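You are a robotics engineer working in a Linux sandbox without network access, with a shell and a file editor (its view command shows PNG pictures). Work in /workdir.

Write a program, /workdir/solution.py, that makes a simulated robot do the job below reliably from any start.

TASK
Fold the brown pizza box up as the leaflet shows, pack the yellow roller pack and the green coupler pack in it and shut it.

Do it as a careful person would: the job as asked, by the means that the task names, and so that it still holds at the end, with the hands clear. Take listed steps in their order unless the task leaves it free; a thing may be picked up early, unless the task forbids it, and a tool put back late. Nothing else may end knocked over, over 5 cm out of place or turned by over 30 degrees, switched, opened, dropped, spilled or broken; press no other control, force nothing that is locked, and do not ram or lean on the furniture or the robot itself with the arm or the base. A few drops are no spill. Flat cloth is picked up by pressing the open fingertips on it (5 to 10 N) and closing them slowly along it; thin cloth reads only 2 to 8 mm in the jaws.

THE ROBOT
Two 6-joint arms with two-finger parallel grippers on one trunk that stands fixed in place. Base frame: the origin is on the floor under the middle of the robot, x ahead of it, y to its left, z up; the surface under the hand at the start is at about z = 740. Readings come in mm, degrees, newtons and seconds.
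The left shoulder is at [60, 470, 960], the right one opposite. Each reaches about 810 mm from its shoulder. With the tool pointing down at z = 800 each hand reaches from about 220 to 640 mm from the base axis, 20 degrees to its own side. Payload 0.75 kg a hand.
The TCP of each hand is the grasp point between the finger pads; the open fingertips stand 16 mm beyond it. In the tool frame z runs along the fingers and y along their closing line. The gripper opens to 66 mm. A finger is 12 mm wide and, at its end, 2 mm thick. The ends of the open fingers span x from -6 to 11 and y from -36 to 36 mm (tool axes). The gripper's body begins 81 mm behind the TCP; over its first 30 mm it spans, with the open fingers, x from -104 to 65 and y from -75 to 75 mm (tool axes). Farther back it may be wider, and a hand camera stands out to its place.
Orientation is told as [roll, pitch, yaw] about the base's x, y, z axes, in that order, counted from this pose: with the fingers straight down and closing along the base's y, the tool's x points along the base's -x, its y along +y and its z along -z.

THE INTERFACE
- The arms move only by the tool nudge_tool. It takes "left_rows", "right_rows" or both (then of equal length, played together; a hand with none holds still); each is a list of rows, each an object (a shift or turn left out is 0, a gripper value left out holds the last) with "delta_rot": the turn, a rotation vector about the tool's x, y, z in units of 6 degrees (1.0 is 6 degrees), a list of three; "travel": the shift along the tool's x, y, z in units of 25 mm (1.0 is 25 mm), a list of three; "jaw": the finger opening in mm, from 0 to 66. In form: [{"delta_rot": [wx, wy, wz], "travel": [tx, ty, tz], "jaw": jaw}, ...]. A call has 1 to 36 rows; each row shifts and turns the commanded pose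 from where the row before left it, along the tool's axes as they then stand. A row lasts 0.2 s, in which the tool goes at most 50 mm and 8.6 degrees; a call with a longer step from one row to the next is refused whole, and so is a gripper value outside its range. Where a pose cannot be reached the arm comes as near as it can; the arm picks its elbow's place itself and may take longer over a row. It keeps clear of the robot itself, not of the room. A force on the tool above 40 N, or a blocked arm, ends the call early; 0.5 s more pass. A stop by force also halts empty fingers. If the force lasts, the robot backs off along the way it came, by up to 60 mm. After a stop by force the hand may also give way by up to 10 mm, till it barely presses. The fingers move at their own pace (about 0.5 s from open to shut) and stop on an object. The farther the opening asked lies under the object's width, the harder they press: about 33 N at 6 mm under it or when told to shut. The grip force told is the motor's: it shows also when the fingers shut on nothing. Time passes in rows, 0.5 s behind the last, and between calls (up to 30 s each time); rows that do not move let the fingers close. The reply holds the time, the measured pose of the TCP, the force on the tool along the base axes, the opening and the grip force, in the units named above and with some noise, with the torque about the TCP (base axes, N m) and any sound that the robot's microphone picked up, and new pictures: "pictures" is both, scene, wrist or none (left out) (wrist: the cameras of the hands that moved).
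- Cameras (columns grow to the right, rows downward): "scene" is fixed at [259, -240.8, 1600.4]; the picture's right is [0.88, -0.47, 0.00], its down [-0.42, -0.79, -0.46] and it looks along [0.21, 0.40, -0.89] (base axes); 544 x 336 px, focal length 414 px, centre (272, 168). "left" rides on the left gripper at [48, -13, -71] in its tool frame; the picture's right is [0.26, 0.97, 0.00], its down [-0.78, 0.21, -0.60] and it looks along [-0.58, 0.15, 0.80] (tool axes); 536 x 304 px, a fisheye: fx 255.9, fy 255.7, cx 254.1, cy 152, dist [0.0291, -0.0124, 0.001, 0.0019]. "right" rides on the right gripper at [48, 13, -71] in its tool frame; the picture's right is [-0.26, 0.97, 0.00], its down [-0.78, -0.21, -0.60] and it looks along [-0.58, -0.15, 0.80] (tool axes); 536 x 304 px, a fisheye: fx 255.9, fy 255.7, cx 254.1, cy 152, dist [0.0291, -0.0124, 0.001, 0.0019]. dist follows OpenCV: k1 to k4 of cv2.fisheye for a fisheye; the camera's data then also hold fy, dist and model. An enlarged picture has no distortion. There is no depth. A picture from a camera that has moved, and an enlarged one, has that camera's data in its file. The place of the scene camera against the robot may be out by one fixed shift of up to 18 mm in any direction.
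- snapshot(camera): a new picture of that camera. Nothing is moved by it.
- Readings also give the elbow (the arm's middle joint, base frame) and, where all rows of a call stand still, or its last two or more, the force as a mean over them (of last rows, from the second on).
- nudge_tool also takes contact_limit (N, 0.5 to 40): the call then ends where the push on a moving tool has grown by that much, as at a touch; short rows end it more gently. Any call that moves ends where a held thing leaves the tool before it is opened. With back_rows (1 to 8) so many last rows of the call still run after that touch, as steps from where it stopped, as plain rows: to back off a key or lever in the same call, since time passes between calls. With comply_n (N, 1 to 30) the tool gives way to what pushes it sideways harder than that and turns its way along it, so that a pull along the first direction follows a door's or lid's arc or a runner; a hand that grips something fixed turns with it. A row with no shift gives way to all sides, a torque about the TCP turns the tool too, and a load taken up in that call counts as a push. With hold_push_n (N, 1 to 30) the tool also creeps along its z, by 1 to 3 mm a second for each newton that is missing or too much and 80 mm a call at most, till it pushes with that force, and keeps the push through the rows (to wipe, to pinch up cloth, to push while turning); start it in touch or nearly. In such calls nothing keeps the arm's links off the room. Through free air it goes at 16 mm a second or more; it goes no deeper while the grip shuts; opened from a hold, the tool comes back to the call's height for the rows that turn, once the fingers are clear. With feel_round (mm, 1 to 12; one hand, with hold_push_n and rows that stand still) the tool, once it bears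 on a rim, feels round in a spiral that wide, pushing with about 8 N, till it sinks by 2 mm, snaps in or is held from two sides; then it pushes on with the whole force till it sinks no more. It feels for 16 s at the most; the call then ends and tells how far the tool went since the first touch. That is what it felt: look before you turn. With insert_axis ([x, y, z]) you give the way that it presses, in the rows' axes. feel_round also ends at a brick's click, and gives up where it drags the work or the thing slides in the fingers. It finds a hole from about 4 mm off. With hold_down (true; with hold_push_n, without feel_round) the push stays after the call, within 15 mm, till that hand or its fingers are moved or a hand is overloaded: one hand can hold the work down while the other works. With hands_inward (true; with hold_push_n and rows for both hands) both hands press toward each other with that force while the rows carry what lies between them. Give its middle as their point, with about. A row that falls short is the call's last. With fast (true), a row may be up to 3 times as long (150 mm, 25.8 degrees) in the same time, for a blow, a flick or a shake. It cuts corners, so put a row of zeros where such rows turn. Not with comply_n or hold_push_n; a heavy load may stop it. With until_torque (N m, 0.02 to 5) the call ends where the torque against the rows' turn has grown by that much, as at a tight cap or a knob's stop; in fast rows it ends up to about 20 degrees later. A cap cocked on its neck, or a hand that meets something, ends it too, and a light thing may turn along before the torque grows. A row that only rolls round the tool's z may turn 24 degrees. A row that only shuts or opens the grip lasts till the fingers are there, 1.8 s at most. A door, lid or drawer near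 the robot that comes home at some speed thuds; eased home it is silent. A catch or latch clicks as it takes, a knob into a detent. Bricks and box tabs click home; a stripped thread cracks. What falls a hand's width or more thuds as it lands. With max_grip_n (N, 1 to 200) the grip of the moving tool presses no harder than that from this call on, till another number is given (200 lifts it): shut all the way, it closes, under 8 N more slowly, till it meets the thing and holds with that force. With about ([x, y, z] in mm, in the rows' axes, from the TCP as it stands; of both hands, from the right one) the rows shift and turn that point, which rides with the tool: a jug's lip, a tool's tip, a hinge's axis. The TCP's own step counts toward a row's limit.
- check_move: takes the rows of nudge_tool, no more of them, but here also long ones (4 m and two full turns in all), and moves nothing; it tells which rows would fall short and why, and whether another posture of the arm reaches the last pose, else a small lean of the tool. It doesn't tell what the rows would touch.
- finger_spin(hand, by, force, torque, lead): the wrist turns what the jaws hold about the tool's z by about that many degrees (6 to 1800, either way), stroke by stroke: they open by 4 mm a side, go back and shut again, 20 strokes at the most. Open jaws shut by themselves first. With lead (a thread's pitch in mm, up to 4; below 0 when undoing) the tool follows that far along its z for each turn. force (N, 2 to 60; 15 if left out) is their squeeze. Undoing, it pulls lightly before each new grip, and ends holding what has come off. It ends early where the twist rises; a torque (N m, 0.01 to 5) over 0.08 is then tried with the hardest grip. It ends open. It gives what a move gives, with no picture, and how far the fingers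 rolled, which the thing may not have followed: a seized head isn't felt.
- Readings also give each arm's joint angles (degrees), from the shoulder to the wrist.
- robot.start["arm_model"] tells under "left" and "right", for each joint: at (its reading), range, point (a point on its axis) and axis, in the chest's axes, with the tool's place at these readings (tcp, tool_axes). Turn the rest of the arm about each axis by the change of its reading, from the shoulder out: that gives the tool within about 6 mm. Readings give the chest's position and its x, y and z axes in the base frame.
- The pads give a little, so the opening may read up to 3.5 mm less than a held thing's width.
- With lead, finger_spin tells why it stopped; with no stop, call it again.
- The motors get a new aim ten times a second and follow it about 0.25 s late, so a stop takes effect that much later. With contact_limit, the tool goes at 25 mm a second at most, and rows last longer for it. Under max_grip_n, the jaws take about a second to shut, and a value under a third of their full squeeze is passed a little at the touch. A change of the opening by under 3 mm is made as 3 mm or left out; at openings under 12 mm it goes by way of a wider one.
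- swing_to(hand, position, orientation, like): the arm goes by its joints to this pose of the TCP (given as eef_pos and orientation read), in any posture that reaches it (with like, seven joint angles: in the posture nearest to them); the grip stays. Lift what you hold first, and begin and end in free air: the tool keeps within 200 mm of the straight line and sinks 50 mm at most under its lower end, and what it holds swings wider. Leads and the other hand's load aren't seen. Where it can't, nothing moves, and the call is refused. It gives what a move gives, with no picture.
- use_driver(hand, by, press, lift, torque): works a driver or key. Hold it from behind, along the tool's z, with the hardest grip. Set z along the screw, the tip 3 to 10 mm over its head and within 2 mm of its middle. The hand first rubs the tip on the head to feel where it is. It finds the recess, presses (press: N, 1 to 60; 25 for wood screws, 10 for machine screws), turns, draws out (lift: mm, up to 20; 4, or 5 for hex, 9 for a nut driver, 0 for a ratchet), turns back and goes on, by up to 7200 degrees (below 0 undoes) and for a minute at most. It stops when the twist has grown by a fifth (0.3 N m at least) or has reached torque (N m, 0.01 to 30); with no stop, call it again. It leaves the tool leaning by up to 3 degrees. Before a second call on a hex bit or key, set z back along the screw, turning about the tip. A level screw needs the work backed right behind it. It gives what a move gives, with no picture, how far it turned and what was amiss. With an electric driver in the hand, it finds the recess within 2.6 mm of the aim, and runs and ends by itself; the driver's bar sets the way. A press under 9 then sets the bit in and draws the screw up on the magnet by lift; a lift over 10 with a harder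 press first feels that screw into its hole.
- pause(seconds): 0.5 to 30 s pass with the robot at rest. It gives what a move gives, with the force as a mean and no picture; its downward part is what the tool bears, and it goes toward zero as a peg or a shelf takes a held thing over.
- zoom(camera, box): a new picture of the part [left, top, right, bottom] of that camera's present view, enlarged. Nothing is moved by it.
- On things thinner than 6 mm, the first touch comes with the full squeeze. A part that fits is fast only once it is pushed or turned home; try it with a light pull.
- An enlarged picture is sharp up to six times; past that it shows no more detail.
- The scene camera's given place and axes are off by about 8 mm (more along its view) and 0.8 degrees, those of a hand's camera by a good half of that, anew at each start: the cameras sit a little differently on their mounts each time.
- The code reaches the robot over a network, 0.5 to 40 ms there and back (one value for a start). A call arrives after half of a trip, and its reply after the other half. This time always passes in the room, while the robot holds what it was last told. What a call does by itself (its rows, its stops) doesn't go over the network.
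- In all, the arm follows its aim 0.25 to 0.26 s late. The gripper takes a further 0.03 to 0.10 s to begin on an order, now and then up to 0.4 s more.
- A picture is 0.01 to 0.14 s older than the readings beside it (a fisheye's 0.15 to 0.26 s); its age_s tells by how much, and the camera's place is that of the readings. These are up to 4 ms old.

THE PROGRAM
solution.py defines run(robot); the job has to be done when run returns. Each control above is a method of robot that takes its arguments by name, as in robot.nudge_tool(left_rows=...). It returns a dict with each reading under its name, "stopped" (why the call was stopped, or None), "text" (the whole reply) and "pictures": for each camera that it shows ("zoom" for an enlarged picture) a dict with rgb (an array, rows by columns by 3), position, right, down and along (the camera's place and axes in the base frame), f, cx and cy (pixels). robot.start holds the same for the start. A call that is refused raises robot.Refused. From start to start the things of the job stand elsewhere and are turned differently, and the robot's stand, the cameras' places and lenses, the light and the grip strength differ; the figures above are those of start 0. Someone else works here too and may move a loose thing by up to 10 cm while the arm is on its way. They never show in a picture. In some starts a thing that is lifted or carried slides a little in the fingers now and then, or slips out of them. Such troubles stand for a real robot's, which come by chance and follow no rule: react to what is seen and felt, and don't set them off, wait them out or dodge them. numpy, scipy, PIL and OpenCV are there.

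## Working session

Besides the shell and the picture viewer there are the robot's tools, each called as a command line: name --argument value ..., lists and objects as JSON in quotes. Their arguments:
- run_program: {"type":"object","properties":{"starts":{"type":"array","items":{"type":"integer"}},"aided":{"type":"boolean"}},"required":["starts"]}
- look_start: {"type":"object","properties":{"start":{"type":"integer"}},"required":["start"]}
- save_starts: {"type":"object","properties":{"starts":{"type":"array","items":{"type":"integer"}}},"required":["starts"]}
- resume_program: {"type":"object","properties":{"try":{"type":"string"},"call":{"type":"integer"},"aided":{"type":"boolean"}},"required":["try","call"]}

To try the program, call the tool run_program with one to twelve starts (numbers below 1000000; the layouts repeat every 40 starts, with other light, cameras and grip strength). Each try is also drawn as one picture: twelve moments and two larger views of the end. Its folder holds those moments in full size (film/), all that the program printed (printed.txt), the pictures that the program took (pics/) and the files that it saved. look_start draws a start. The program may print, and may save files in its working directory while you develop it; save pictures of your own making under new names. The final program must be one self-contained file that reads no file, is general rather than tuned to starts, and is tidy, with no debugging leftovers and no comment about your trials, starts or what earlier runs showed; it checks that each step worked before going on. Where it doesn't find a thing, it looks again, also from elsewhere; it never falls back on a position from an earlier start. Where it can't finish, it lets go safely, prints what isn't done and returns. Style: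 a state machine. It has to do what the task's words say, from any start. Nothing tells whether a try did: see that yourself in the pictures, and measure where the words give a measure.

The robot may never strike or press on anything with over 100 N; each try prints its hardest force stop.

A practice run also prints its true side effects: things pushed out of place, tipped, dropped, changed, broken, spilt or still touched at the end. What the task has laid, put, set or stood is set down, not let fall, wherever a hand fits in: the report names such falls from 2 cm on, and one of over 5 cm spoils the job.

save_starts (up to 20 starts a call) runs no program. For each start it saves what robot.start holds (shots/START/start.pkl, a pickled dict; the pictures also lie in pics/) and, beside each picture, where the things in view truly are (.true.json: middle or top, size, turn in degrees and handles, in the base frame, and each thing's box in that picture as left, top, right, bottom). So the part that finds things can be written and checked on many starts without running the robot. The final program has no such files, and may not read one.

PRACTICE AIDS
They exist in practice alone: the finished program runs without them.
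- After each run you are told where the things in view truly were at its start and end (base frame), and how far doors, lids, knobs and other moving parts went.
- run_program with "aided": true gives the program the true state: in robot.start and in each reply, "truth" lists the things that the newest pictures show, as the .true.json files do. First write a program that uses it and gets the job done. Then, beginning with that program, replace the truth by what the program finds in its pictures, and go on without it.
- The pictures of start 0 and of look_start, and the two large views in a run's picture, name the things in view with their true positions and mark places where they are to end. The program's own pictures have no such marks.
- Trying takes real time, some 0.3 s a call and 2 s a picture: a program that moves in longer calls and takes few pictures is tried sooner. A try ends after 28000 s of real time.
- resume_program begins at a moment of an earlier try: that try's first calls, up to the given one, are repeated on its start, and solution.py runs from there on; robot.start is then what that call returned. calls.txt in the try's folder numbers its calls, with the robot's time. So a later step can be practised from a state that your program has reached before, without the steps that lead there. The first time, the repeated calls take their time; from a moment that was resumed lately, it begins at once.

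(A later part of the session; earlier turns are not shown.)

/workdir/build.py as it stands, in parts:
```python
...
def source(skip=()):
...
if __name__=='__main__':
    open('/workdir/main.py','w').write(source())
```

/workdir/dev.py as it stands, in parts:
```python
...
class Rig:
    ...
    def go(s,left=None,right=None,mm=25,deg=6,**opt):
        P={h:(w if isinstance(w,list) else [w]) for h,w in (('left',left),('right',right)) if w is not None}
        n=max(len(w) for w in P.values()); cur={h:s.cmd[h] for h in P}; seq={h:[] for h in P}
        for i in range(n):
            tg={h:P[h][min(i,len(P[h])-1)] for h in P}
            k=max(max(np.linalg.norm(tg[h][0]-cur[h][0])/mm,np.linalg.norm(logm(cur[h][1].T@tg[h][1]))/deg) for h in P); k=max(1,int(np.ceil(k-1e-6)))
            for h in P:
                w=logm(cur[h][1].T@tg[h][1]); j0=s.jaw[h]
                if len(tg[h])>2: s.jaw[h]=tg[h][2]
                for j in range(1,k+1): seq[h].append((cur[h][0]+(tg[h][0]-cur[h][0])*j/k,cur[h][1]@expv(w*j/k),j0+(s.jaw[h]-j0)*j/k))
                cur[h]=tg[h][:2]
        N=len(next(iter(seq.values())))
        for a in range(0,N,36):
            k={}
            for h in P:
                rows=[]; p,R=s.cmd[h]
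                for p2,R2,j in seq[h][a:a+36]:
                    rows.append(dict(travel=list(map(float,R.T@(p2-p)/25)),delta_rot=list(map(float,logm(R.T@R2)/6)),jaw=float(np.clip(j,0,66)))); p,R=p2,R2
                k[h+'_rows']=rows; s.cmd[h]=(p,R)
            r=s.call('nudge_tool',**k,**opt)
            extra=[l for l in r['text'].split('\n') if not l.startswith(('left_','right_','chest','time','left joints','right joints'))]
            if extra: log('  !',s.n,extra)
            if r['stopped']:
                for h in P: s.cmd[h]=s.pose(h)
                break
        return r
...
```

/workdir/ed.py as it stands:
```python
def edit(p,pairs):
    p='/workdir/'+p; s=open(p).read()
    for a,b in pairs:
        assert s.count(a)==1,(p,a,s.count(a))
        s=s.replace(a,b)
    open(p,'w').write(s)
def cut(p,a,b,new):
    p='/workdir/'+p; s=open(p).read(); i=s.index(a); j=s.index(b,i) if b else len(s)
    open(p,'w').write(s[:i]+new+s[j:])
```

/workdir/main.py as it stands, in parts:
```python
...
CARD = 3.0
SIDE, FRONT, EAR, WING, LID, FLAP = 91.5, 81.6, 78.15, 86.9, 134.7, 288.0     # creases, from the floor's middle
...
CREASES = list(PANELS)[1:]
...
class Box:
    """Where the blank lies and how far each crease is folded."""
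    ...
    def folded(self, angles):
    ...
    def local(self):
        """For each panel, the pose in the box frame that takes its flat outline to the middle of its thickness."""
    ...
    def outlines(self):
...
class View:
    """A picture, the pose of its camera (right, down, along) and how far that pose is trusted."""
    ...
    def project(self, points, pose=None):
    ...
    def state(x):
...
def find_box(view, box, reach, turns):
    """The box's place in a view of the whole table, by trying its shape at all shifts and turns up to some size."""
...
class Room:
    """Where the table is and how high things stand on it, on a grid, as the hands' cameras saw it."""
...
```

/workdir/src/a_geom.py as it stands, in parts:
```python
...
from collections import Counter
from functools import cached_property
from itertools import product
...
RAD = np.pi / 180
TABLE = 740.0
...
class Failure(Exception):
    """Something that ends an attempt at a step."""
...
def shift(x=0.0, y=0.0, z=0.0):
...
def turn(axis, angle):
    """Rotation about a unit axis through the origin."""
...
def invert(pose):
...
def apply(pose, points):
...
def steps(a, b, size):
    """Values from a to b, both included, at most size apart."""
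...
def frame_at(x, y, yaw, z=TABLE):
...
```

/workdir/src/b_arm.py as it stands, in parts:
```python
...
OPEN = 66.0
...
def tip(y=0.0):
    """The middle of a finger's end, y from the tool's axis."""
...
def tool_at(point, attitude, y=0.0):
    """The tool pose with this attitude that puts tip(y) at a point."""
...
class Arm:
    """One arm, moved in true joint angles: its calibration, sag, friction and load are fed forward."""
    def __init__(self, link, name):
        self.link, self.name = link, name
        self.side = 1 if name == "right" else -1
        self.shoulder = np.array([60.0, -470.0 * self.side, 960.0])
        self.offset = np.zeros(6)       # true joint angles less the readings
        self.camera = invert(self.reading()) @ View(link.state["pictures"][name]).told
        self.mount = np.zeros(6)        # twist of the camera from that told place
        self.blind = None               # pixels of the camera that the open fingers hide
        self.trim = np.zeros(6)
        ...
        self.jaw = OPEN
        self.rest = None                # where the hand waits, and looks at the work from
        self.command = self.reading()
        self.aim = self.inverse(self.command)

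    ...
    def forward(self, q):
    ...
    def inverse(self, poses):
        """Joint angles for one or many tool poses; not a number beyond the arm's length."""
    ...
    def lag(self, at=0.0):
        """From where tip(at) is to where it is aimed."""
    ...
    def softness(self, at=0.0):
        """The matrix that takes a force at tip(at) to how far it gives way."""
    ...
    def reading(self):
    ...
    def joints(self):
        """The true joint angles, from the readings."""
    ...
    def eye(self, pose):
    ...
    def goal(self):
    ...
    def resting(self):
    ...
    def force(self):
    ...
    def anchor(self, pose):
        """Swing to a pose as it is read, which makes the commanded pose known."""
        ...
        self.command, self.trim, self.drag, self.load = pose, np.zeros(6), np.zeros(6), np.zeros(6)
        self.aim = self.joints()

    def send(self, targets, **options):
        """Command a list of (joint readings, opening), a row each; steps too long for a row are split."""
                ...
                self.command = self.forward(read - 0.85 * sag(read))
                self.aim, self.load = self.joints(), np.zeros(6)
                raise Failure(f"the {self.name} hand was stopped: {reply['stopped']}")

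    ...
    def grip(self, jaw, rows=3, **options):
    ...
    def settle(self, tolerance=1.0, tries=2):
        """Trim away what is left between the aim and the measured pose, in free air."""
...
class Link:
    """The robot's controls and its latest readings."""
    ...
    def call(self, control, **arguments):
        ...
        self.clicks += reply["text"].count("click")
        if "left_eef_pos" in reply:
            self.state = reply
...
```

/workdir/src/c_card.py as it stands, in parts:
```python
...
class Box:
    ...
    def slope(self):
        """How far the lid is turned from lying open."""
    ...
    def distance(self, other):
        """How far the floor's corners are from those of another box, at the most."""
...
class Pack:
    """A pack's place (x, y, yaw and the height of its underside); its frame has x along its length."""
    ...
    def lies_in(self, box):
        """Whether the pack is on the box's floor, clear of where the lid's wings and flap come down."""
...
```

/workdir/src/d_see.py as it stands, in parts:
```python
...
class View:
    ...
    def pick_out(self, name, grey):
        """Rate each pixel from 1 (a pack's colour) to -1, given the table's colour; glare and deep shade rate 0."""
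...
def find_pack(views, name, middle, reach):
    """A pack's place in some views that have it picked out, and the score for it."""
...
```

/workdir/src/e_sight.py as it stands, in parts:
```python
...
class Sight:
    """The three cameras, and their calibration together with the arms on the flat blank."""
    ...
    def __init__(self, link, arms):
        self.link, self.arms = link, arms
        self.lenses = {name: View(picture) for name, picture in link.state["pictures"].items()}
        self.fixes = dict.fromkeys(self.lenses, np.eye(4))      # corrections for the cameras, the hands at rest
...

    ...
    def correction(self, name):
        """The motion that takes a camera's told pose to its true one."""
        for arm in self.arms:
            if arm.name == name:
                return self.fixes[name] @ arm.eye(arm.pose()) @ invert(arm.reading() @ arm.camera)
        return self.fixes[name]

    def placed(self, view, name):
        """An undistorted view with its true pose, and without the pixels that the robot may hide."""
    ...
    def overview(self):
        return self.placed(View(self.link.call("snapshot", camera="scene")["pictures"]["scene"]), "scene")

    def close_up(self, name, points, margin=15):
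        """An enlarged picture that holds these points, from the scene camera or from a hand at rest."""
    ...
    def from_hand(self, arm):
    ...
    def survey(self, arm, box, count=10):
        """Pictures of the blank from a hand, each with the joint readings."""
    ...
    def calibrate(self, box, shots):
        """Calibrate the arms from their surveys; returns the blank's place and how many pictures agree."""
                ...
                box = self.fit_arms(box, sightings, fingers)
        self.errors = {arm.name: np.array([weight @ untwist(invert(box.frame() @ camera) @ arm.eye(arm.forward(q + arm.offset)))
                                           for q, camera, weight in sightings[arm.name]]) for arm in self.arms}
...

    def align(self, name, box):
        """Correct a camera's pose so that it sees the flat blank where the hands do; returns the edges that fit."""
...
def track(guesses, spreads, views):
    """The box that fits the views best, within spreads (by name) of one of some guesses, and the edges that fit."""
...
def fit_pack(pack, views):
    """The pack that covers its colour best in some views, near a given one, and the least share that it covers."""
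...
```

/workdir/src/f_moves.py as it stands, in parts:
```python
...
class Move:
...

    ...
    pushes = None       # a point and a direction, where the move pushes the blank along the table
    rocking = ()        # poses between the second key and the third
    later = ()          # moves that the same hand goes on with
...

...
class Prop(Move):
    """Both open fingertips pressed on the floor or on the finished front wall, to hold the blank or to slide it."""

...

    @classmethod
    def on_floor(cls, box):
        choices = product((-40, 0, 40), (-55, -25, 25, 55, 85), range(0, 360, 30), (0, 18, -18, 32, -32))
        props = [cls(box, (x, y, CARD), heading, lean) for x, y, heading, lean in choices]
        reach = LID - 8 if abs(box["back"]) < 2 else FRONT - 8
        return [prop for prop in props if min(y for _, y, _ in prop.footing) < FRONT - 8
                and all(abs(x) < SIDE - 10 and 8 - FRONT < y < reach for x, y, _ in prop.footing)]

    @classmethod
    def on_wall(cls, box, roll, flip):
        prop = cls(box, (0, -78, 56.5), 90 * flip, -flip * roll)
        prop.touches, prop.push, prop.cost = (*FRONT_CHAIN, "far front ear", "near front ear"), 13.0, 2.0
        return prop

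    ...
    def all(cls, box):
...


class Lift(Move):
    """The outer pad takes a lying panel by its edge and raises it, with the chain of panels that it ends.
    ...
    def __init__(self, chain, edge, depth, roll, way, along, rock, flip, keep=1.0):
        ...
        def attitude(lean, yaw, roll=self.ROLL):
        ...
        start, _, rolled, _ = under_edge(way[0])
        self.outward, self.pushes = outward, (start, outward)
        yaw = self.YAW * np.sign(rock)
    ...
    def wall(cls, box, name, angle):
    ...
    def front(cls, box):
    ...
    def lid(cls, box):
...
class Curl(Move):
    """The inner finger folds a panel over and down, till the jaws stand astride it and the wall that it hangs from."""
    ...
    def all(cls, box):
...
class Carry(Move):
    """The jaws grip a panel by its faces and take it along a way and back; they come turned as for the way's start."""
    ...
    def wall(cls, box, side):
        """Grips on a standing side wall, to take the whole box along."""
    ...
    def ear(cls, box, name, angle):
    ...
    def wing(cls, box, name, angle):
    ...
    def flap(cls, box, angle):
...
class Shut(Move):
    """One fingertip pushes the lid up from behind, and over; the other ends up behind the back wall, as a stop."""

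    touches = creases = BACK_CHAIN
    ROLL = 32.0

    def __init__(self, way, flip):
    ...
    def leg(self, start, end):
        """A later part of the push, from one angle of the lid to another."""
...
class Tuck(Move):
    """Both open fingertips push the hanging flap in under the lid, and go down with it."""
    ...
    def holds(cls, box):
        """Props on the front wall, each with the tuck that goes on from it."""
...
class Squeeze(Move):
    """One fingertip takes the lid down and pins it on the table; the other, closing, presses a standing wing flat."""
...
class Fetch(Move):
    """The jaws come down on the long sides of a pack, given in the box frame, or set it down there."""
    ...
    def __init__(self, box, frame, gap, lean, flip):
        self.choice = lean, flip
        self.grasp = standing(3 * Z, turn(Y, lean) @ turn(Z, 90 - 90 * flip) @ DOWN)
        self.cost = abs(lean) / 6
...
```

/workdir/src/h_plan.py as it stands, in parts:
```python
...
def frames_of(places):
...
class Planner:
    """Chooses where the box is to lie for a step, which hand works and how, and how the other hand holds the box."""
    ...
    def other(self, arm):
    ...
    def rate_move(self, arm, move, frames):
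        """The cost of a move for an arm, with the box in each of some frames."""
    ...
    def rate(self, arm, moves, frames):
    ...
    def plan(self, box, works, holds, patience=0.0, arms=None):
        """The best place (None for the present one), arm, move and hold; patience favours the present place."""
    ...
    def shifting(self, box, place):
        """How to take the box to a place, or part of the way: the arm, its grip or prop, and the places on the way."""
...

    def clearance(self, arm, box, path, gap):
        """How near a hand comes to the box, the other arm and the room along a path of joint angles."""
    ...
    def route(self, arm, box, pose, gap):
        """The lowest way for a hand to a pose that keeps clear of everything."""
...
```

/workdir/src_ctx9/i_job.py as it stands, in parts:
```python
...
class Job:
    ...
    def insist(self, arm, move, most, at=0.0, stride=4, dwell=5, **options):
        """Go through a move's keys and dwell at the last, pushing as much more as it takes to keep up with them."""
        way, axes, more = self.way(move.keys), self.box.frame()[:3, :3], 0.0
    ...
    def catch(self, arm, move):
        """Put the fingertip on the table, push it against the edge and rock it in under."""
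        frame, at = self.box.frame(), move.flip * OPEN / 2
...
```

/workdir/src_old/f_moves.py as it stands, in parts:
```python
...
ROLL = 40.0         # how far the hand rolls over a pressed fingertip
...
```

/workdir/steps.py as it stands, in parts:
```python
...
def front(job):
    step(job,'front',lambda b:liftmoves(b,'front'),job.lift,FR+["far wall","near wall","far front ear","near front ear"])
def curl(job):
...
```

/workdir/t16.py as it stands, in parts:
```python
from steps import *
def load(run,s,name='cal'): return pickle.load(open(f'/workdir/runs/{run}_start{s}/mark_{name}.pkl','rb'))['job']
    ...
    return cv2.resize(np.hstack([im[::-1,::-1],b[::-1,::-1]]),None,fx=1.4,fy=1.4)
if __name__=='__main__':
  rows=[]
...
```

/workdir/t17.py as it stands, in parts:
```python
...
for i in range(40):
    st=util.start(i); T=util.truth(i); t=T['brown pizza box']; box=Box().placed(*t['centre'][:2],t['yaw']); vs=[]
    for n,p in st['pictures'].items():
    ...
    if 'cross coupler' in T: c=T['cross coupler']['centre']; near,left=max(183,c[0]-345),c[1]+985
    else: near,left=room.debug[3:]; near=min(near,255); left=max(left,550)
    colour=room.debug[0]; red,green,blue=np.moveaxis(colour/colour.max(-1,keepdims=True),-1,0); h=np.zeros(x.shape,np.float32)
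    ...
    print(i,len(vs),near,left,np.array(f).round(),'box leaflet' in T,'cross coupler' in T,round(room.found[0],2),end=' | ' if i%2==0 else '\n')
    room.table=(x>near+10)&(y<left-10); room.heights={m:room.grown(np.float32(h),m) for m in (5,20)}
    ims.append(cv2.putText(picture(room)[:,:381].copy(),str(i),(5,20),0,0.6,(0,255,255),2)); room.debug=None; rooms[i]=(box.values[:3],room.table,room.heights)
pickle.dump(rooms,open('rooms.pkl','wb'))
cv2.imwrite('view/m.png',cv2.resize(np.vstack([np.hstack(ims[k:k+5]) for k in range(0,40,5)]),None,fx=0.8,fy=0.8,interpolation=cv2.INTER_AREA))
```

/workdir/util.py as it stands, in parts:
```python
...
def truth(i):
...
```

```bash
cd /workdir; cat > src/i_hands.py <<'E'


# ---------------------------------------------------------------- doing

class Hands:
    """The two hands at work on the box, and what is known of the box."""

    def __init__(self, robot):
        self.link = Link(robot)
        self.arms = [Arm(self.link, name) for name in ("left", "right")]
        self.sight = Sight(self.link, self.arms)
        self.planner = self.box = None

    # ------------------------------------------------------------ looking

    def look(self, outcome=None, creases=(), reach=110):
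        """Bring the box's place up to date, and some creases, which are either as they were or as in an outcome."""
        guesses = [self.box] if outcome is None else [outcome, self.box]
        points = np.vstack([outline for box in guesses for outline in box.outlines()])
        cameras = ["scene"] + [arm.name for arm in self.arms if arm.resting()]
        views = [self.sight.close_up(name, points, 10) for name in cameras]
        if reach:
            guesses += [find_box(views, box, reach, 20)[0] for box in guesses]
        before = self.box
        self.box, fitting = track(guesses, {"x": 3.0, "y": 3.0, "yaw": 1.5, **dict.fromkeys(creases, 9.0)}, views)
        note("look", self, views, fitting, before, outcome, creases, reach)

    # ------------------------------------------------------------ coming and going

    def way(self, move):
        return [(self.box.frame() @ pose, gap) for pose, gap, _ in move.keys]

    def toward(self, direction):
        """A direction of the box frame in the base frame."""
        return np.asarray(direction, float) @ self.box.frame()[:3, :3].T

    def travel(self, arm, pose, gap=OPEN):
        arm.travel(self.planner.route(arm, self.box, pose, gap), gap)

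    def hover(self, arm, move):
        """Take a hand to a move's first key; tells whether the box is still where it was."""
        before = self.box
        self.travel(arm, *self.way(move)[0])
        self.look()
        if self.box.distance(before) < 12:
            return True
        self.park(arm)
        self.look()
        return False

    def come(self, arm, move):
        """Take a hand to a move's second key."""
        self.travel(arm, *self.way(move)[0])
        self.play(arm, move, 1, 1, mm=14)
        arm.settle(2.0)

    def park(self, arm):
        if not arm.resting():
            self.travel(arm, arm.rest)
        arm.anchor(arm.command if arm.known else arm.rest)

    def withdraw(self, arm):
        """Let go of whatever a hand holds or presses on, draw it back along its fingers and park it."""
        if arm.resting():
            return
        if arm.jaw < 1 and arm.gap() > 35:
            with suppress(Failure):
                arm.move(shift(z=TABLE + 6 - apply(arm.goal(), tip())[2]) @ arm.goal(), mm=5, contact_limit=10)
        with suppress(Failure):
            arm.move(arm.goal(), max_grip_n=200)
            if arm.jaw < 30:
                arm.grip(max(34, arm.gap() + 9))
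        with suppress(Failure):
            start = shift(z=10) @ arm.goal()
            backs = [start @ shift(z=-back) for back in (0, 20, 40, 60)]
            arm.move([pose for pose in backs if np.isfinite(arm.inverse(pose)).all()], mm=15)
        self.park(arm)

    def nudge(self, arm, by):
        """Stop pushing, and move a hand by a step of the box frame."""
        arm.move(arm.goal())
        arm.move(shift(*self.toward(by)) @ arm.goal())

    def play(self, arm, move, first, last, push=(0, 0, 0), **options):
        """Go through a move's keys from one to another, with one push or one for each key of the move."""
        way, push = self.way(move), np.broadcast_to(push, (len(move.keys), 3))
        numbers = np.linspace(first, last, abs(last - first) + 1).round().astype(int)
        arm.move([way[k] for k in numbers], push=push[numbers], **options)
        note("play", self, arm, move, last)

    def insist(self, arm, move, most, at, stride=4, dwell=5, **options):
        """Go through a move's keys and dwell at the last, pushing as much more as it takes to keep up with them."""
        way, more = self.way(move), 0.0
        last = len(way) - 1
        for start in [*range(2, last + 1, stride)] + [last] * dwell:
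            part = range(start, min(last + 1, start + stride))
            pushes = [self.toward(move.forces[k] + more * move.onward[k]) for k in part]
            arm.move([way[k] for k in part], push=pushes, at=at, rest=2 * (start == last), **options)
            note("insist", self, arm, move, part[-1], more)
            onward = self.toward(move.onward[part[-1]])
            more = np.clip(more + 0.7 * (arm.lag(at) @ onward) / (onward @ arm.softness(at) @ onward), -3, most)

    # ------------------------------------------------------------ holding and moving the box

    def press(self, arm, prop, push, against=(0, 0, 0)):
        """Put a hovering hand's fingertips down, and brace them against a push on the box."""
        pose, _ = self.way(prop)[1]
        arm.move(shift(z=10) @ pose, mm=20)
        arm.settle()
        arm.move(pose, mm=4)
        arm.move(pose, push=-push * Z, rest=1)
        if np.any(against):
            arm.move(pose, push=self.toward(against) - push * Z)
        note("pressed", self, arm)

    def clasp(self, arm, move):
        """Shut the jaws on the panel that they stand astride."""
        arm.move((self.way(move)[2][0], 10.0), mm=4, rest=1)
        arm.grip(0, rows=4)
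        note("gripped", self, arm)
        if not 0.8 < arm.gap() < 8:
            raise Failure(f"the jaws missed the {move.touches[0]}")

    def relocate(self, place):
        """Take the box toward a place: by a side wall if one stands, else by sliding it under the fingertips."""
        arm, move, places = self.planner.shifting(self.box, place)
        note("shift", self, arm, move, places)
        if not self.hover(arm, move):
            return
        way = [frame @ move.keys[-1][0] for frame in frames_of([self.box.place, *places[1:]])]
        if isinstance(move, Prop):
            self.press(arm, move, 15)
            run = (way[-1] - way[0])[:3, 3]
            arm.move(way, mm=8, degrees=2.5, push=15 * (0.5 * run / max(10, np.linalg.norm(run)) - Z), rest=1)
        else:
            self.play(arm, move, 1, 1, mm=14)
            arm.settle(2.0)
            self.clasp(arm, move)
            arm.move([shift(z=2) @ pose for pose in way] + way[-1:], mm=10, degrees=3, rest=1)
            arm.settle(2.0)
        note("shifted", self, arm)
        self.box = self.box.placed(*places[-1])
        self.withdraw(arm)
        self.look()

    def arrange(self, works, holds, arms=None):
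        """Get the box to where one of some moves can be done, with the holder over it: the arm, move and hold."""
        for patience in range(0, 64, 8):
            place, arm, work, hold = self.planner.plan(self.box, works, holds, patience, arms)
            if place is not None:
                self.relocate(place)
            elif hold is None or self.hover(self.planner.other(arm), hold):
                return arm, work, hold
        raise Failure("the box does not get to where the hands reach it")

    def step(self, works, holds, act, creases=()):
        """Do one of some moves while the other hand holds the box, and look at what came of it."""
        arm, work, hold = self.arrange(works, holds)
        holder = self.planner.other(arm)
        try:
            self.press(holder, hold, hold.push, work.brace * min(1.0, hold.push / 20))
            self.look(reach=0)
            act(arm, work, *hold.later)
        finally:
            self.withdraw(arm)
            self.withdraw(holder)
            self.look(work.outcome(self.box), (*work.creases, *creases))

    # ------------------------------------------------------------ folding

    def catch(self, arm, move):
        """Put the fingertip on the table, push it against the edge and rock it in under."""
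        at, inward = move.flip * OPEN / 2, self.toward(-move.outward)
        self.travel(arm, *self.way(move)[0])
        down, _ = self.way(move)[1]
        arm.move(shift(z=10) @ down, mm=20)
        arm.settle()
        arm.move(down, mm=4)
        arm.move(down, push=-6 * Z, at=at, rest=1)
        note("down", self, arm)
        rocking = list(self.box.frame() @ move.rocking)
        arm.move(rocking[0], mm=2, push=9 * inward - 5 * Z, at=at, rest=1)
        arm.move(rocking[1:3], degrees=2.5, push=11 * inward - 4 * Z, at=at)
        note("rock", self, arm)
        given = np.clip(-arm.lag(at) @ inward, -2, 7) * inward
        self.box = self.box.placed(*self.box.place + given)
        arm.move(shift(*given) @ rocking[3], degrees=2.5, push=11 * inward - 3 * Z, at=at)
        arm.move(shift(*given) @ rocking[4], mm=1.5, push=9 * inward, at=at)
        note("up", self, arm)

    def lift(self, arm, move):
        """Raise a panel from below, hold it beyond its place, and follow it back as it springs."""
        (self.catch if move.lying else self.come)(arm, move)
        self.insist(arm, move, 9, move.flip * OPEN / 2, mm=6)
        rest = sum(move.outcome(self.box)[name] for name in move.creases) - 5
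        angles = [sum(box[name] for name in move.creases) for _, _, box in move.keys]
        key = max([2] + [k for k, angle in enumerate(angles) if angle < rest])
        self.play(arm, move, len(angles) - 1, key, mm=12, degrees=6)
        along = self.toward(move.outcome(self.box).local[move.creases[-1]][:3, :3] @ move.outward)
        arm.move(shift(*45 * along) @ arm.goal(), mm=12)

    def carry(self, arm, move):
        """Grip a panel, hold it beyond its place and bring it back."""
        self.come(arm, move)
        self.clasp(arm, move)
        self.play(arm, move, 2, move.peak, mm=12, degrees=6)
        self.link.call("pause", seconds=4)
        note("dwelt", self, arm)
        self.play(arm, move, move.peak + 1, len(move.keys) - 1, mm=12, degrees=6)

    def curl(self, arm, move):
        """Roll the inner wall over the ears, shut the jaws on the double wall and draw its tabs down into the floor."""
        def astride(gap, roll, depth=0.0):
            return self.box.frame() @ tool_at(outer - depth * Z, move.attitude(roll), move.flip * gap / 2)

        clicks, (pose, width, _) = self.link.clicks, move.keys[-1]
        outer = np.r_[apply(pose, tip(move.flip * width / 2))[:2], 10.0]
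        self.come(arm, move)
        self.insist(arm, move, 12, -move.flip * OPEN / 4, stride=2, dwell=2, mm=7)
        for gap, roll, jaw in ((27, 6, 23), (23, 3, 17), (18, 0, 12), (13, -3, 5), (9.7, -3, 0), (9.7, 0, 0)):
            arm.move((astride(gap, roll), jaw), rest=1)
            note("closing", self, arm)
        arm.grip(0, rows=5, max_grip_n=7)
        for depth, push in ((2, 5), (4, 10), (5, 15)):
            arm.move(astride(9.7, 0, depth), push=-push * Z, rest=1)
            note("drag", self, arm)
        arm.move(arm.goal(), rest=2, max_grip_n=200)
        arm.grip(30)
        if self.link.clicks == clicks:
            self.play(arm, move, len(move.keys) - 1, len(move.keys) // 2)

    def squeeze(self, arm, move):
        """Pin the lid on the table and press a wing down onto it for a while."""
        last, at = len(move.keys) - 1, -move.flip * OPEN / 3
        self.come(arm, move)
        self.play(arm, move, 2, move.pinned, push=-2 * Z, at=at, mm=12)
        self.play(arm, move, move.pinned, move.pinned, push=-12 * Z, at=at, rest=2)
        self.play(arm, move, move.pinned + 1, last, push=-15 * Z, at=at, rest=2, degrees=3)
        self.link.call("pause", seconds=4)
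        note("dwelt", self, arm)
        self.play(arm, move, last, move.pinned, push=-12 * Z, at=at, degrees=6)
        self.play(arm, move, move.pinned, 1, mm=14)

    def shut(self, arm, move, tuck):
        """One hand pushes the lid over and home; the holder lets go half way, and steers the flap in."""
        def push(start, end, most, dwell):
            self.insist(arm, move.leg(start, end), most, move.at, stride=2, dwell=dwell, mm=5)

        tucker, last, inward = self.planner.other(arm), len(tuck.keys) - 1, self.toward(4 * Y)
        self.come(arm, move)
        self.insist(arm, move, 3, move.at, dwell=1, mm=8)
        self.nudge(tucker, (0, -25, 12))
        self.play(tucker, tuck, 0, 0, mm=14)
        tucker.settle(1.5)
        push(48, 67, 3, 1)
        self.play(tucker, tuck, 1, last - 2, push=np.outer(np.linspace(0, 1, last + 1), inward), mm=5, rest=1)
        for key, start in ((last - 1, 67), (last, 71)):
            self.play(tucker, tuck, key, key, push=inward, mm=5)
            push(start, start + 4, 4, 0)
        push(75, 79, 4, 1)
        self.nudge(tucker, (0, -45, 15))
        push(79, 89, 9, 3)
        self.nudge(arm, (0, 6, 4))

    # ------------------------------------------------------------ packing

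    def pack_view(self, name, arm=None):
        view = self.sight.from_hand(arm) if arm else self.sight.overview()
        view.pick_out(name, self.sight.greys[arm.name if arm else "scene"])
        return view

    def search(self, name):
        """A pack's rough place: from the cameras at rest, else from over the table."""
        views = [self.pack_view(name, arm) for arm in (None, *self.arms)]
        lookouts = [(arm, pose) for arm in self.arms[::-1] for pose in self.sight.lookouts(arm)]
        while True:
            pack, score = find_pack(views, name, np.array([400.0, -60.0]), 370)
            note("search", self, pack, score, views)
            if score > 0.75:
                return pack
            if not lookouts:
                raise Failure(f"the {name} is nowhere to be seen")
            arm, pose = lookouts.pop(0)
            self.travel(arm, pose)
            views.append(self.pack_view(name, arm))
            self.park(arm)

    def inspect(self, arm, pack):
        """A pack's place as the hand over it sees it."""
        views = [self.pack_view(pack.name, arm)]
        seen, share = fit_pack(find_pack(views, pack.name, pack.place[:2], 120)[0], views)
        seen.place[2] -= 180 * round((seen.place[2] - pack.place[2]) / 180)
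        note("inspect", self, seen, share, views)
        if share < 0.2:
            raise Failure(f"the {pack.name} is not under the hand")
        return seen

    def pick(self, arm, pack, choice):
        """Come down over a pack, looking again at each stop, and grip it lightly; returns its place."""
        key = 0
        for _ in range(6):
            move = Fetch.pick(self.box, pack, *choice)
            if not np.isfinite(self.planner.rate_move(arm, move, frames_of([self.box.place]))):
                raise Failure(f"the {pack.name} has to be taken another way")
            if key == 0:
                self.travel(arm, *self.way(move)[0])
            else:
                self.play(arm, move, 2, 2, mm=14, rest=1)
                arm.settle(1.5)
            if key == 1:
                break
            before, pack = pack, self.inspect(arm, pack)
            key = 0 if np.linalg.norm((pack.place - before.place)[:3]) > 30 else 1 if key else 2
        else:
            raise Failure(f"the {pack.name} does not lie still")
        self.play(arm, move, 1, 1, mm=8, rest=1)
        arm.grip(0, rows=7, max_grip_n=10)
        note("gripped", self, arm)
        if abs(arm.gap() - pack.width) > 7:
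            raise Failure(f"the jaws missed the {pack.name}")
        return pack

    def put(self, arm, pack, move):
        """Carry a gripped pack low over what lies between, and set it down in the box; returns its place."""
        end = self.box.frame() @ move.frame
        target = np.array([*end[:2, 3], np.arctan2(end[1, 0], end[0, 0]) / RAD, end[2, 3]])
        target[2] -= 360 * round((target[2] - pack.place[2]) / 360)
        card, way = apply(self.box.frame(), self.box.cloud), []
        for share in steps(0, 1, 20 / max(20, np.linalg.norm((target - pack.place)[:3]))):
            x, y, yaw, _ = pack.place + share * (target - pack.place)
            below = card[np.hypot(card[:, 0] - x, card[:, 1] - y) < 72, 2].max(initial=TABLE + 26)
            way.append(frame_at(x, y, yaw, max(below, TABLE + 26) + 12) @ move.grasp)
        arm.move(way + [shift(z=24) @ end @ move.grasp], mm=14, rest=1)
        arm.settle(1.5)
        arm.move(shift(z=-1) @ end @ move.grasp, mm=5, rest=2)
        note("set", self, arm)
        arm.grip(move.keys[0][1], max_grip_n=200)
        self.play(arm, move, 0, 0, mm=12)
        arm.grip(OPEN)
        return self.inspect(arm, Pack(pack.name, target))
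E
cat > src/j_job.py <<'E'


# ---------------------------------------------------------------- the job

def note(*words):
    pass


class Job(Hands):
    """The state machine: each state does one step of the leaflet, and what is seen after it picks the next state."""

    TRIES = 5
    STAGES = ("finding the blank", "raising the side walls and their ears", "rolling the front wall over",
              "folding the lid's wings and flap", "packing the packs", "shutting the lid")

    def __init__(self, robot):
        super().__init__(robot)
        self.packed, self.tries = [], Counter()

    def next_state(self):
        """The stage that the job is in, and the state to go to with what it works on; None when all is done."""
        def short(kind, least):
            return [name for name in CREASES if name.endswith(kind) and box[name] < least]

        box = self.box
        if self.planner is None:
            return 0, self.prepare
        if box["inner"] < 80:
            if short("wall", 83):
                return 1, self.raise_wall, *short("wall", 83)
            if short("ear", 70):
                return 1, self.fold_ear, *short("ear", 70)
            return 2, self.raise_front if box["front"] < 40 else self.curl_front
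        if box.slope() > 170:
            return None
        if short("wing", 85) and not short("wing", 52):
            return 3, self.press_wing, *short("wing", 85)
        if box.slope() < 40:
            return 3, self.raise_lid
        if short("wing", 52):
            return 3, self.bend_wing, *short("wing", 52)
        if box["flap"] < 50:
            return 3, self.bend_flap
        for name in Pack.SIZES:
            if name not in self.packed:
                return 4, self.stow, name
        return 5, self.shut_lid

    def run(self):
        while (state := self.next_state()) is not None:
            stage, action, *names = state
            self.tries[state] += 1
            if self.tries[state] > self.TRIES:
                print("Not done:", ", ".join(self.STAGES[stage:]))
                return
            note("state", self, state)
            try:
                action(*names)
            except Failure as trouble:
                print(f"While {self.STAGES[stage]}: {trouble}")
                note("trouble", self, trouble)
                self.recover()
        print("The box is folded, packed and shut.")

    def recover(self):
        """Bring both hands to rest, and see where the box is."""
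        if self.planner is not None:
            for arm in self.arms:
                with suppress(Failure):
                    self.withdraw(arm)
            self.look()

    # ------------------------------------------------------------ the states

    def find_blank(self):
        """The flat blank's rough place: from the scene camera, else from the hands."""
        anywhere = Box().placed(380, 110, 0)
        box, score = find_box([self.sight.overview()], anywhere, 250, 46)
        if score < 0.3:
            box, score = find_box([self.sight.from_hand(arm) for arm in self.arms], anywhere, 250, 46)
        if score < 0.3:
            raise Failure("the blank is nowhere to be seen")
        return box

    def prepare(self):
        """Find the blank, calibrate the arms and cameras on it, and map the table around it."""
        for arm in self.arms:
            arm.go(arm.rest, 270)
            arm.anchor(arm.rest)
        rough = self.find_blank()
        shots = {arm.name: self.sight.survey(arm, rough) for arm in self.arms}
        if self.find_blank().distance(rough) > 14:
            raise Failure("the blank was moved while the hands looked at it")
        self.box, agreeing = self.sight.calibrate(rough, shots)
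        fitting = [self.sight.align(name, self.box) for name in self.sight.lenses]
        note("prepared", self, agreeing, fitting, shots)
        if agreeing < 6 or min(fitting) < 30:
            raise Failure("the pictures of the blank do not agree")
        self.planner = Planner(self.arms, Room(self.box, [view for arm in self.arms for _, view in shots[arm.name]]))

    def raise_wall(self, *names):
        works = [move for name in names for move in Lift.wall(self.box, name, 156 if self.box[name] < 60 else 164)]
        self.step(works, Prop.on_floor(self.box), self.lift)

    def fold_ear(self, *names):
        works = [move for name in names for move in Carry.ear(self.box, name, 148 if self.box[name] < 50 else 155)]
        self.step(works, Prop.on_floor(self.box), self.carry)

    def raise_front(self):
        self.step(Lift.front(self.box), Prop.on_floor(self.box), self.lift)

    def curl_front(self):
        self.step(Curl.all(self.box), Prop.on_floor(self.box), self.curl)

    def raise_lid(self):
        self.step(Lift.lid(self.box), Prop.all(self.box), self.lift)

    def bend_wing(self, *names):
        works = [move for name in names for move in Carry.wing(self.box, name, 125)]
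        self.step(works, Prop.all(self.box), self.carry, ("back", "lid"))

    def press_wing(self, *names):
        works = [move for name in names for move in Squeeze.all(self.box, name, 161 if self.box[name] < 78 else 167)]
        self.step(works, Prop.all(self.box), self.squeeze, ("back", "lid"))

    def bend_flap(self):
        self.step(Carry.flap(self.box, 115), Prop.all(self.box), self.carry, ("back", "lid"))

    def stow(self, name):
        """Find a pack, take it and set it down in the box."""
        pack = self.search(name)
        arm, puts = self.planner.fetching(self.box, pack)
        _, put, _ = self.arrange(puts, [], [arm])
        pack = self.pick(arm, pack, put.choice)
        self.look()
        pack = self.put(arm, pack, put)
        self.withdraw(arm)
        self.look()
        if pack.lies_in(self.box):
            self.packed.append(name)

    def shut_lid(self):
        self.step(Shut.all(self.box), Tuck.holds(self.box), self.shut)


def run(robot):
    Job(robot).run()
E
rm src/i_job.py
python3 - <<'E'
from ed import *
edit('src/a_geom.py',[("from functools import","from contextlib import suppress\nfrom functools import")])
edit('src/b_arm.py',[
("        self.command = self.reading()\n","        self.command, self.known = self.reading(), False        # the commanded pose, and whether it is sure\n"),
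("        self.aim = self.joints()\n\n    def send","        self.aim, self.known = self.joints(), True\n\n    def send"),
("                self.aim, self.load = self.joints(), np.zeros(6)\n","                self.aim, self.load, self.known = self.joints(), np.zeros(6), False\n"),
])
edit('src/e_sight.py',[
("""        self.errors = {arm.name""","""        for arm in self.arms:
            for q, view in shots[arm.name]:
                view.pose = arm.eye(arm.forward(q + arm.offset))
        self.errors = {arm.name"""),])
edit('src/f_moves.py',[
("    rocking = ()  ","    brace = 0 * Z       # the force with which the holder has to meet it\n    rocking = ()  "),
("self.outward, self.pushes = outward, (start, outward)","self.outward, self.pushes, self.brace = outward, (start, outward), 5 * outward"),
("    ROLL = 32.0\n","    brace, ROLL = 3 * Y, 32.0\n"),
("        self.choice = lean, flip\n","        self.frame, self.choice = frame, (lean, flip)\n"),
])
cut('src/f_moves.py','    @classmethod\n    def picks',None,'''    @classmethod
    def pick(cls, box, pack, lean, flip):
        frame = invert(box.frame()) @ pack.frame()
        return cls(box, frame, pack.width + 10 if abs(frame[:2, 3]).max() < SIDE else OPEN, lean, flip)

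    @classmethod
    def puts(cls, box, pack, lean, flip):
        moves = []
        for yaw in (-90, 90):
            moves.append(cls(box, frame_at(*Pack.BERTHS[pack.name], yaw, CARD), pack.width + 8, lean, flip))
            moves[-1].cost += abs((box["yaw"] + yaw - pack.place[2] + 180) % 360 - 180) / 6
        return moves
''')
edit('src/h_plan.py',[("    def clearance(",'''    def fetching(self, box, pack):
        """The arm that takes a pack best, and the ways to set it down that go with its possible grips."""
        picks = [Fetch.pick(box, pack, *choice) for choice in product((0, -12, 12, -24, 24, -34, 34), (-1, 1))]
        costs, arm = min(((self.rate(arm, picks, frames_of([box.place]))[0], arm) for arm in self.arms),
                         key=lambda item: item[0].min())
        puts = []
        for pick, cost in zip(picks, costs):
            for put in Fetch.puts(box, pack, *pick.choice):
                put.cost += cost
                puts.append(put)
        return arm, puts

    def clearance(''')])
E
sed -i 's/-66\*np/-85*np/; s/near=min(near,255); left/near=250 if i in (5,12,26) else min(near,255); left/' t17.py; sed -i 's/for m in (5,20)}/for m in (0,5,20)}/' t17.py
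cat > lab.py <<'E'
"""development wrapper: logging, truth, checkpoints"""
import sys, os, pickle, time, traceback, glob, gzip
sys.path.insert(0,'/workdir')
import numpy as np, cv2
import build
open('/workdir/main.py','w').write(build.source()) if open('/workdir/main.py').read()!=build.source() else None
import main as M
from main import *
np.set_printoptions(precision=1,suppress=True,linewidth=220)
F=None; OPT=dict(peek=False,override=True,stop=None,verbose=True)
def log(*a):
    global F
    if F is None: F=open('log.txt','w')
    print(*[round(float(x),1) if isinstance(x,(float,np.floating)) else x for x in a],file=F,flush=True)
def short(n):
    n=n.replace('brown pizza box','').strip().replace('left','near').replace('right','far').replace(' side',' wall').replace('lid wing','wing')
    return {'':'box','front wall':'front','wall top':'top','inner wall':'inner','back wall':'back','lid flap':'flap'}.get(n,n)
def abbr(k): return ''.join(w[0] for w in k.split()).upper()+('g' if 'wing' in k else '') if ' ' in k else k
class Spy:
    def __init__(s,robot,n=0):
        s.r=robot; s.start=robot.start; s.Refused=robot.Refused; s.n=n; s.T={}; s.fresh={}; s.time=robot.start.get('time',0); s.note(robot.start); s.t0=time.time()
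    def note(s,r):
        if r.get('truth'):
            s.fresh={short(t['name']):t for t in r['truth']}; s.T.update(s.fresh)
            for k in s.fresh: s.T[k]['seen']=s.n
        s.time=r.get('time',s.time)
    def __getattr__(s,name):
        f=getattr(s.r,name)
        def g(**k):
            r=f(**k); s.n+=1; s.note(r)
            extra=[l for l in r['text'].split('\n') if l and not l.startswith(('left_','right_','chest','time','left joints','right joints','stops so far'))]
            if extra and name not in('zoom','snapshot'): log('  !',s.n,name,' | '.join(extra)[:260])
            return r
        return g
    def box(s):
        b=M.Box(); t=s.T['box']; nom={'near wall':(-91.5,0),'far wall':(91.5,0),'back':(0,81.6),'front':(0,-81.6)}
        nm=[k for k in nom if k in s.T and s.T[k]['seen']>=t['seen']-2]
        A=np.array([(0,0)]+[nom[k] for k in nm],float); B=np.array([t['centre'][:2]]+[s.T[k]['pivot'][:2] for k in nm])
        yaw=np.angle(np.sum(((B-B.mean(0))@[1,1j])*((A-A.mean(0))@[1,1j]).conj()))/M.RAD if len(nm)>1 else t['yaw']
        b.values[:2]=B.mean(0)-M.turn(M.Z,yaw)[:2,:2]@A.mean(0); b.values[2]=yaw
        for k in M.CREASES:
            if k in s.T: b.values[b.NAMES.index(k)]=s.T[k]['now']
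        return b
    def angles(s,names=None): return ' '.join(f"{abbr(k)}={s.T[k]['now']:.0f}{'?'*(s.T[k]['seen']<s.n-3)}" for k in names or M.CREASES if k in s.T and (names or abs(s.T[k]['now'])>1.5))+(f" tilt={s.T['box']['tilt']}" if s.T.get('box',{}).get('tilt') else '')
def slim(view):
    v=M.View.__new__(M.View); v.__dict__.update({k:x for k,x in view.__dict__.items() if k in('lens','told','pose','doubt')}); v.png=cv2.imencode('.png',view.rgb.astype(np.uint8))[1]; v.mask=np.packbits(view.usable>0.5); return v
def fat(v):
    rgb=cv2.imdecode(v.png,1); w=M.View(dict(rgb=rgb,position=v.told[:3,3],right=v.told[:3,0],down=v.told[:3,1],along=v.told[:3,2],**v.lens)); w.pose,w.doubt=v.pose,v.doubt
    w.usable=np.unpackbits(v.mask)[:w.warmth.size].reshape(w.warmth.shape).astype(np.float32); return w
def mark(job):
    spy=job.link.robot; job.link.robot=None; st=job.link.state; job.link.state={k:v for k,v in st.items() if k!='pictures'}; tries=job.tries; job.tries=M.Counter()
    pickle.dump(dict(job=job,n=spy.n,T=spy.T),gzip.open(f'mark_{spy.n}.pkl','wb',1))
    job.link.robot=spy; job.link.state=st; job.tries=tries
def loadmark(run,n): return pickle.load(gzip.open(glob.glob(f'/workdir/runs/{run}*/mark_{n}.pkl')[0],'rb'))
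def restore(robot,run,n):
    d=loadmark(run,n); job=d['job']; spy=Spy(robot,d['n']); spy.T={**d['T'],**spy.T}; job.link.robot=spy
    if 'left_eef_pos' in robot.start: job.link.state=robot.start
    job.box=M.Box(job.box.values); return job
def overlay(view,things,name=None):
    im=np.ascontiguousarray(view.rgb[...,::-1].astype(np.uint8)); im[view.usable<0.5,2]=90
    for thing,c in zip(things if isinstance(things,list) else [things],((255,80,0),(0,0,255))):
        for o in thing.outlines(): cv2.polylines(im,[np.round(np.clip(view.project(o)-0.5,-2000,2000)*16).astype(np.int32)],True,c,1,cv2.LINE_AA,4)
    if name: cv2.imwrite(name+'.png',im)
    return im
def guard(f,*a):
    try: f(*a)
    except Exception: log(traceback.format_exc()); print('FAILED',traceback.format_exc()[-300:])
def describe(m):
    p=m.keys[1][0]; return f"{type(m).__name__} {','.join(map(abbr,m.creases))} tip{apply(p,tip()).round().astype(int)} z{(p[:3,2]*10).round().astype(int)} y{(p[:3,1]*10).round().astype(int)}"
class Stop(BaseException): pass
WATCH=[None]
def note(tag,job,*a):
    if tag=='plan':
        b=a[0]
        if len(b)>1: WATCH[0]=list(dict.fromkeys(b[3].creases+tuple(t for t in b[3].touches if t in CREASES)+(('back','lid') if 'lid' in b[3].touches or 'flap' in b[3].touches else ())))
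        log('plan',b[0],*([b[1],b[2].name,describe(b[3]),'crowd',b[3].crowding,'hold',describe(b[4])[5:] if b[4] else None] if len(b)>1 else [])); return
    if tag=='route':
        best=max(t[0] for t in a[1])
        if best<min(a[0],8): log('  tight route',job.name,a[0],[round(t[0]) for t in a[1]])
        return
    spy=job.link.robot; aided='box' in spy.T
    if tag=='state':
        name=a[0][1].__name__; log('==',spy.n,name,*map(abbr,a[0][2:]),'t',round(spy.time),round(time.time()-spy.t0))
        if job.planner: mark(job)
        if OPT['stop'] and OPT['stop'](job,name): raise Stop
    elif tag=='trouble': log('TROUBLE',a[0])
    elif tag=='prepared':
        log('prepared',job.box.place,'err',job.box.place-spy.box().place if aided else '',a[0],a[1]); pickle.dump((job.box.values,[slim(v) for s in a[2].values() for _,v in s]),open('survey.pkl','wb'))
    elif tag=='look':
        views,fit,before,outcome,creases,reach=a; tb=spy.box() if aided else None
        pickle.dump(dict(views=[slim(v) for v in views],before=before.values,outcome=outcome and outcome.values,creases=creases,reach=reach,est=job.box.values,true=tb and tb.values,fresh=[k for k in spy.T if spy.T[k]['seen']>=spy.n-2]),open(f'look_{spy.n:04d}.pkl','wb'))
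        est=' '.join(f"{abbr(k)}={job.box[k]:.0f}±{d:.1f}" for k,d in track.doubts.items() if k in M.CREASES)
        log(' ',spy.n,'look',job.box.place,*(['err',job.box.place-tb.place] if aided else []),'fit',fit,est,*(['|',spy.angles()] if aided and creases else []))
        if aided and OPT['override']:
            bad=[k for k in creases if abs(job.box[k]-tb[k])>6 and spy.T[k]['seen']>=spy.n-2]
            if bad or job.box.distance(tb)>12: log('OVERRIDE',bad); job.box=Box(np.r_[tb.place if job.box.distance(tb)>8 else job.box.place,job.box.folded({k:tb[k] for k in creases}).values[3:]])
    elif tag=='shift': log('shift',a[0].name,describe(a[1]),a[2][0],'->',a[2][-1])
    elif tag in('search','inspect'):
        t=spy.T.get(a[0].name); log(' ',spy.n,tag,a[0].place,round(a[1],2),*([t['centre'],t['yaw'],t['foot_top_z'][0],t['tilt']] if t else []))
        pickle.dump(dict(views=[slim(v) for v in a[2]],name=a[0].name,est=a[0].place,true=t,greys=job.sight.greys),open(f'{tag}_{spy.n:04d}.pkl','wb'))
    else:
        arm=a[0]; P=M.invert(job.box.frame())@arm.pose(); rest=list(a[1:])
        if rest and isinstance(rest[0],Move): rest[:2]=[[round(rest[0].keys[rest[1]][2][n]) for n in WATCH[0] or ()]]
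        peek=OPT['peek'] is True or OPT['peek'] and tag in OPT['peek']
        if peek: v=job.sight.close_up('scene',np.vstack([M.apply(arm.pose(),[[0,0,0]]),M.apply(job.box.frame(),[[0,0,0]])]),40); cv2.imwrite(f'pk{spy.n:04d}.png',v.rgb[...,::-1].astype(np.uint8))
        log('    ',spy.n,tag,arm.name[0],'e',np.round((P-M.invert(job.box.frame())@arm.goal())[:3,3]).astype(int),'g',round(arm.gap(),1),'F',round(np.linalg.norm(arm.force())),*rest,*(['|',spy.angles(WATCH[0])] if peek and aided else []))
M.note=note
def go(robot,run=None,n=None,**opt):
    OPT.update(opt)
    def body():
        job=restore(robot,run,n) if run else Job(Spy(robot))
        try: job.run()
        except Stop: log('stopped')
        log('END',job.link.robot.n,job.link.robot.angles(),'t',round(job.link.robot.time),round(time.time()-job.link.robot.t0))
    guard(body)
E
sed -i 's/from steps import \*/from lab import */' t16.py; python3 t17.py > /dev/null 2>&1; ls -la rooms.pkl
cat > t18.py <<'E'
"""the whole plan, offline"""
from lab import *
import lab, util
rooms=pickle.load(open('rooms.pkl','rb')); OUT=[]
def nt(tag,job,*a):
    if tag=='plan': nt.cost=a[0][0]
M.note=nt
class R:
    Refused=KeyError
    def __init__(s,i): s.start=util.start(i)
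class Sim(Job):
    def relocate(s,place):
        arm,move,places=s.planner.shifting(s.box,place); s.box=s.box.placed(*places[-1]+np.random.randn(3)*((4,4,2.5) if isinstance(move,Prop) else (2,2,1)))
        OUT.append(('slide' if isinstance(move,Prop) else '')+str(tuple(places[-1].round().astype(int).tolist())).replace(' ',''))
    def hover(s,arm,move): return True
    def step(s,works,holds,act,creases=()):
        arm,work,hold=s.arrange(works,holds); s.box=work.outcome(s.box); OUT.append(f"{abbr(work.creases[0])}:{arm.name[0]}{nt.cost:.0f}")
        if isinstance(work,Carry) and 'ear' in work.creases[0]: s.box=s.box.folded({work.creases[0]:83})
    def stow(s,name):
        t=s.T[name]; pack=Pack(name,(*t['centre'][:2],(t['yaw']+90)%180-90,749)); arm,puts=s.planner.fetching(s.box,pack); s.arrange(puts,[],[arm]); s.packed.append(name); OUT.append(f"{name[0]}:{arm.name[0]}{nt.cost:.0f}")
    def recover(s): raise Stop
def sim(i):
    job=Sim(R(i)); job.T=util.truth(i); room=Room.__new__(Room); place,room.table,room.heights=rooms[i]; job.box=Box().placed(*place); job.planner=Planner(job.arms,room); OUT.clear(); t=time.time(); np.random.seed(i)
    import io,contextlib
    with contextlib.redirect_stdout(io.StringIO()) as f:
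        try: job.run()
        except Stop: pass
    print(i,place.astype(int),' '.join(OUT),'' if 'packed and shut' in f.getvalue() else 'XXX '+f.getvalue().strip(),round(time.time()-t),flush=True); return job
if __name__=='__main__':
    for i in map(int,sys.argv[1:]): sim(i)
E
(python3 t18.py 6 0 > o1.txt 2>&1 &) ; timeout 550 python3 t18.py 25 7; cat o1.txt
```

```text
-rw-r--r-- 1 agent agent 20377112 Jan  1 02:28 rooms.pkl
25 [315 102   0] FW:l19 XXX While raising the side walls and their ears: the hands cannot reach it 2
7 [351  43   4] slide(318,72,0) FW:l13 (390,108,9) NW:r43 FBE:l8 NFE:r7 (318,18,0) FFE:r0 (354,18,0) NBE:l15 front:r2 front:r11 back:l7 NWg:l2 (354,18,36) FWg:l5 (390,0,0) NWg:l0 (378,0,0) FWg:l0 back:l7 flap:l9 y:r14 g:r22 back:l22  28
```

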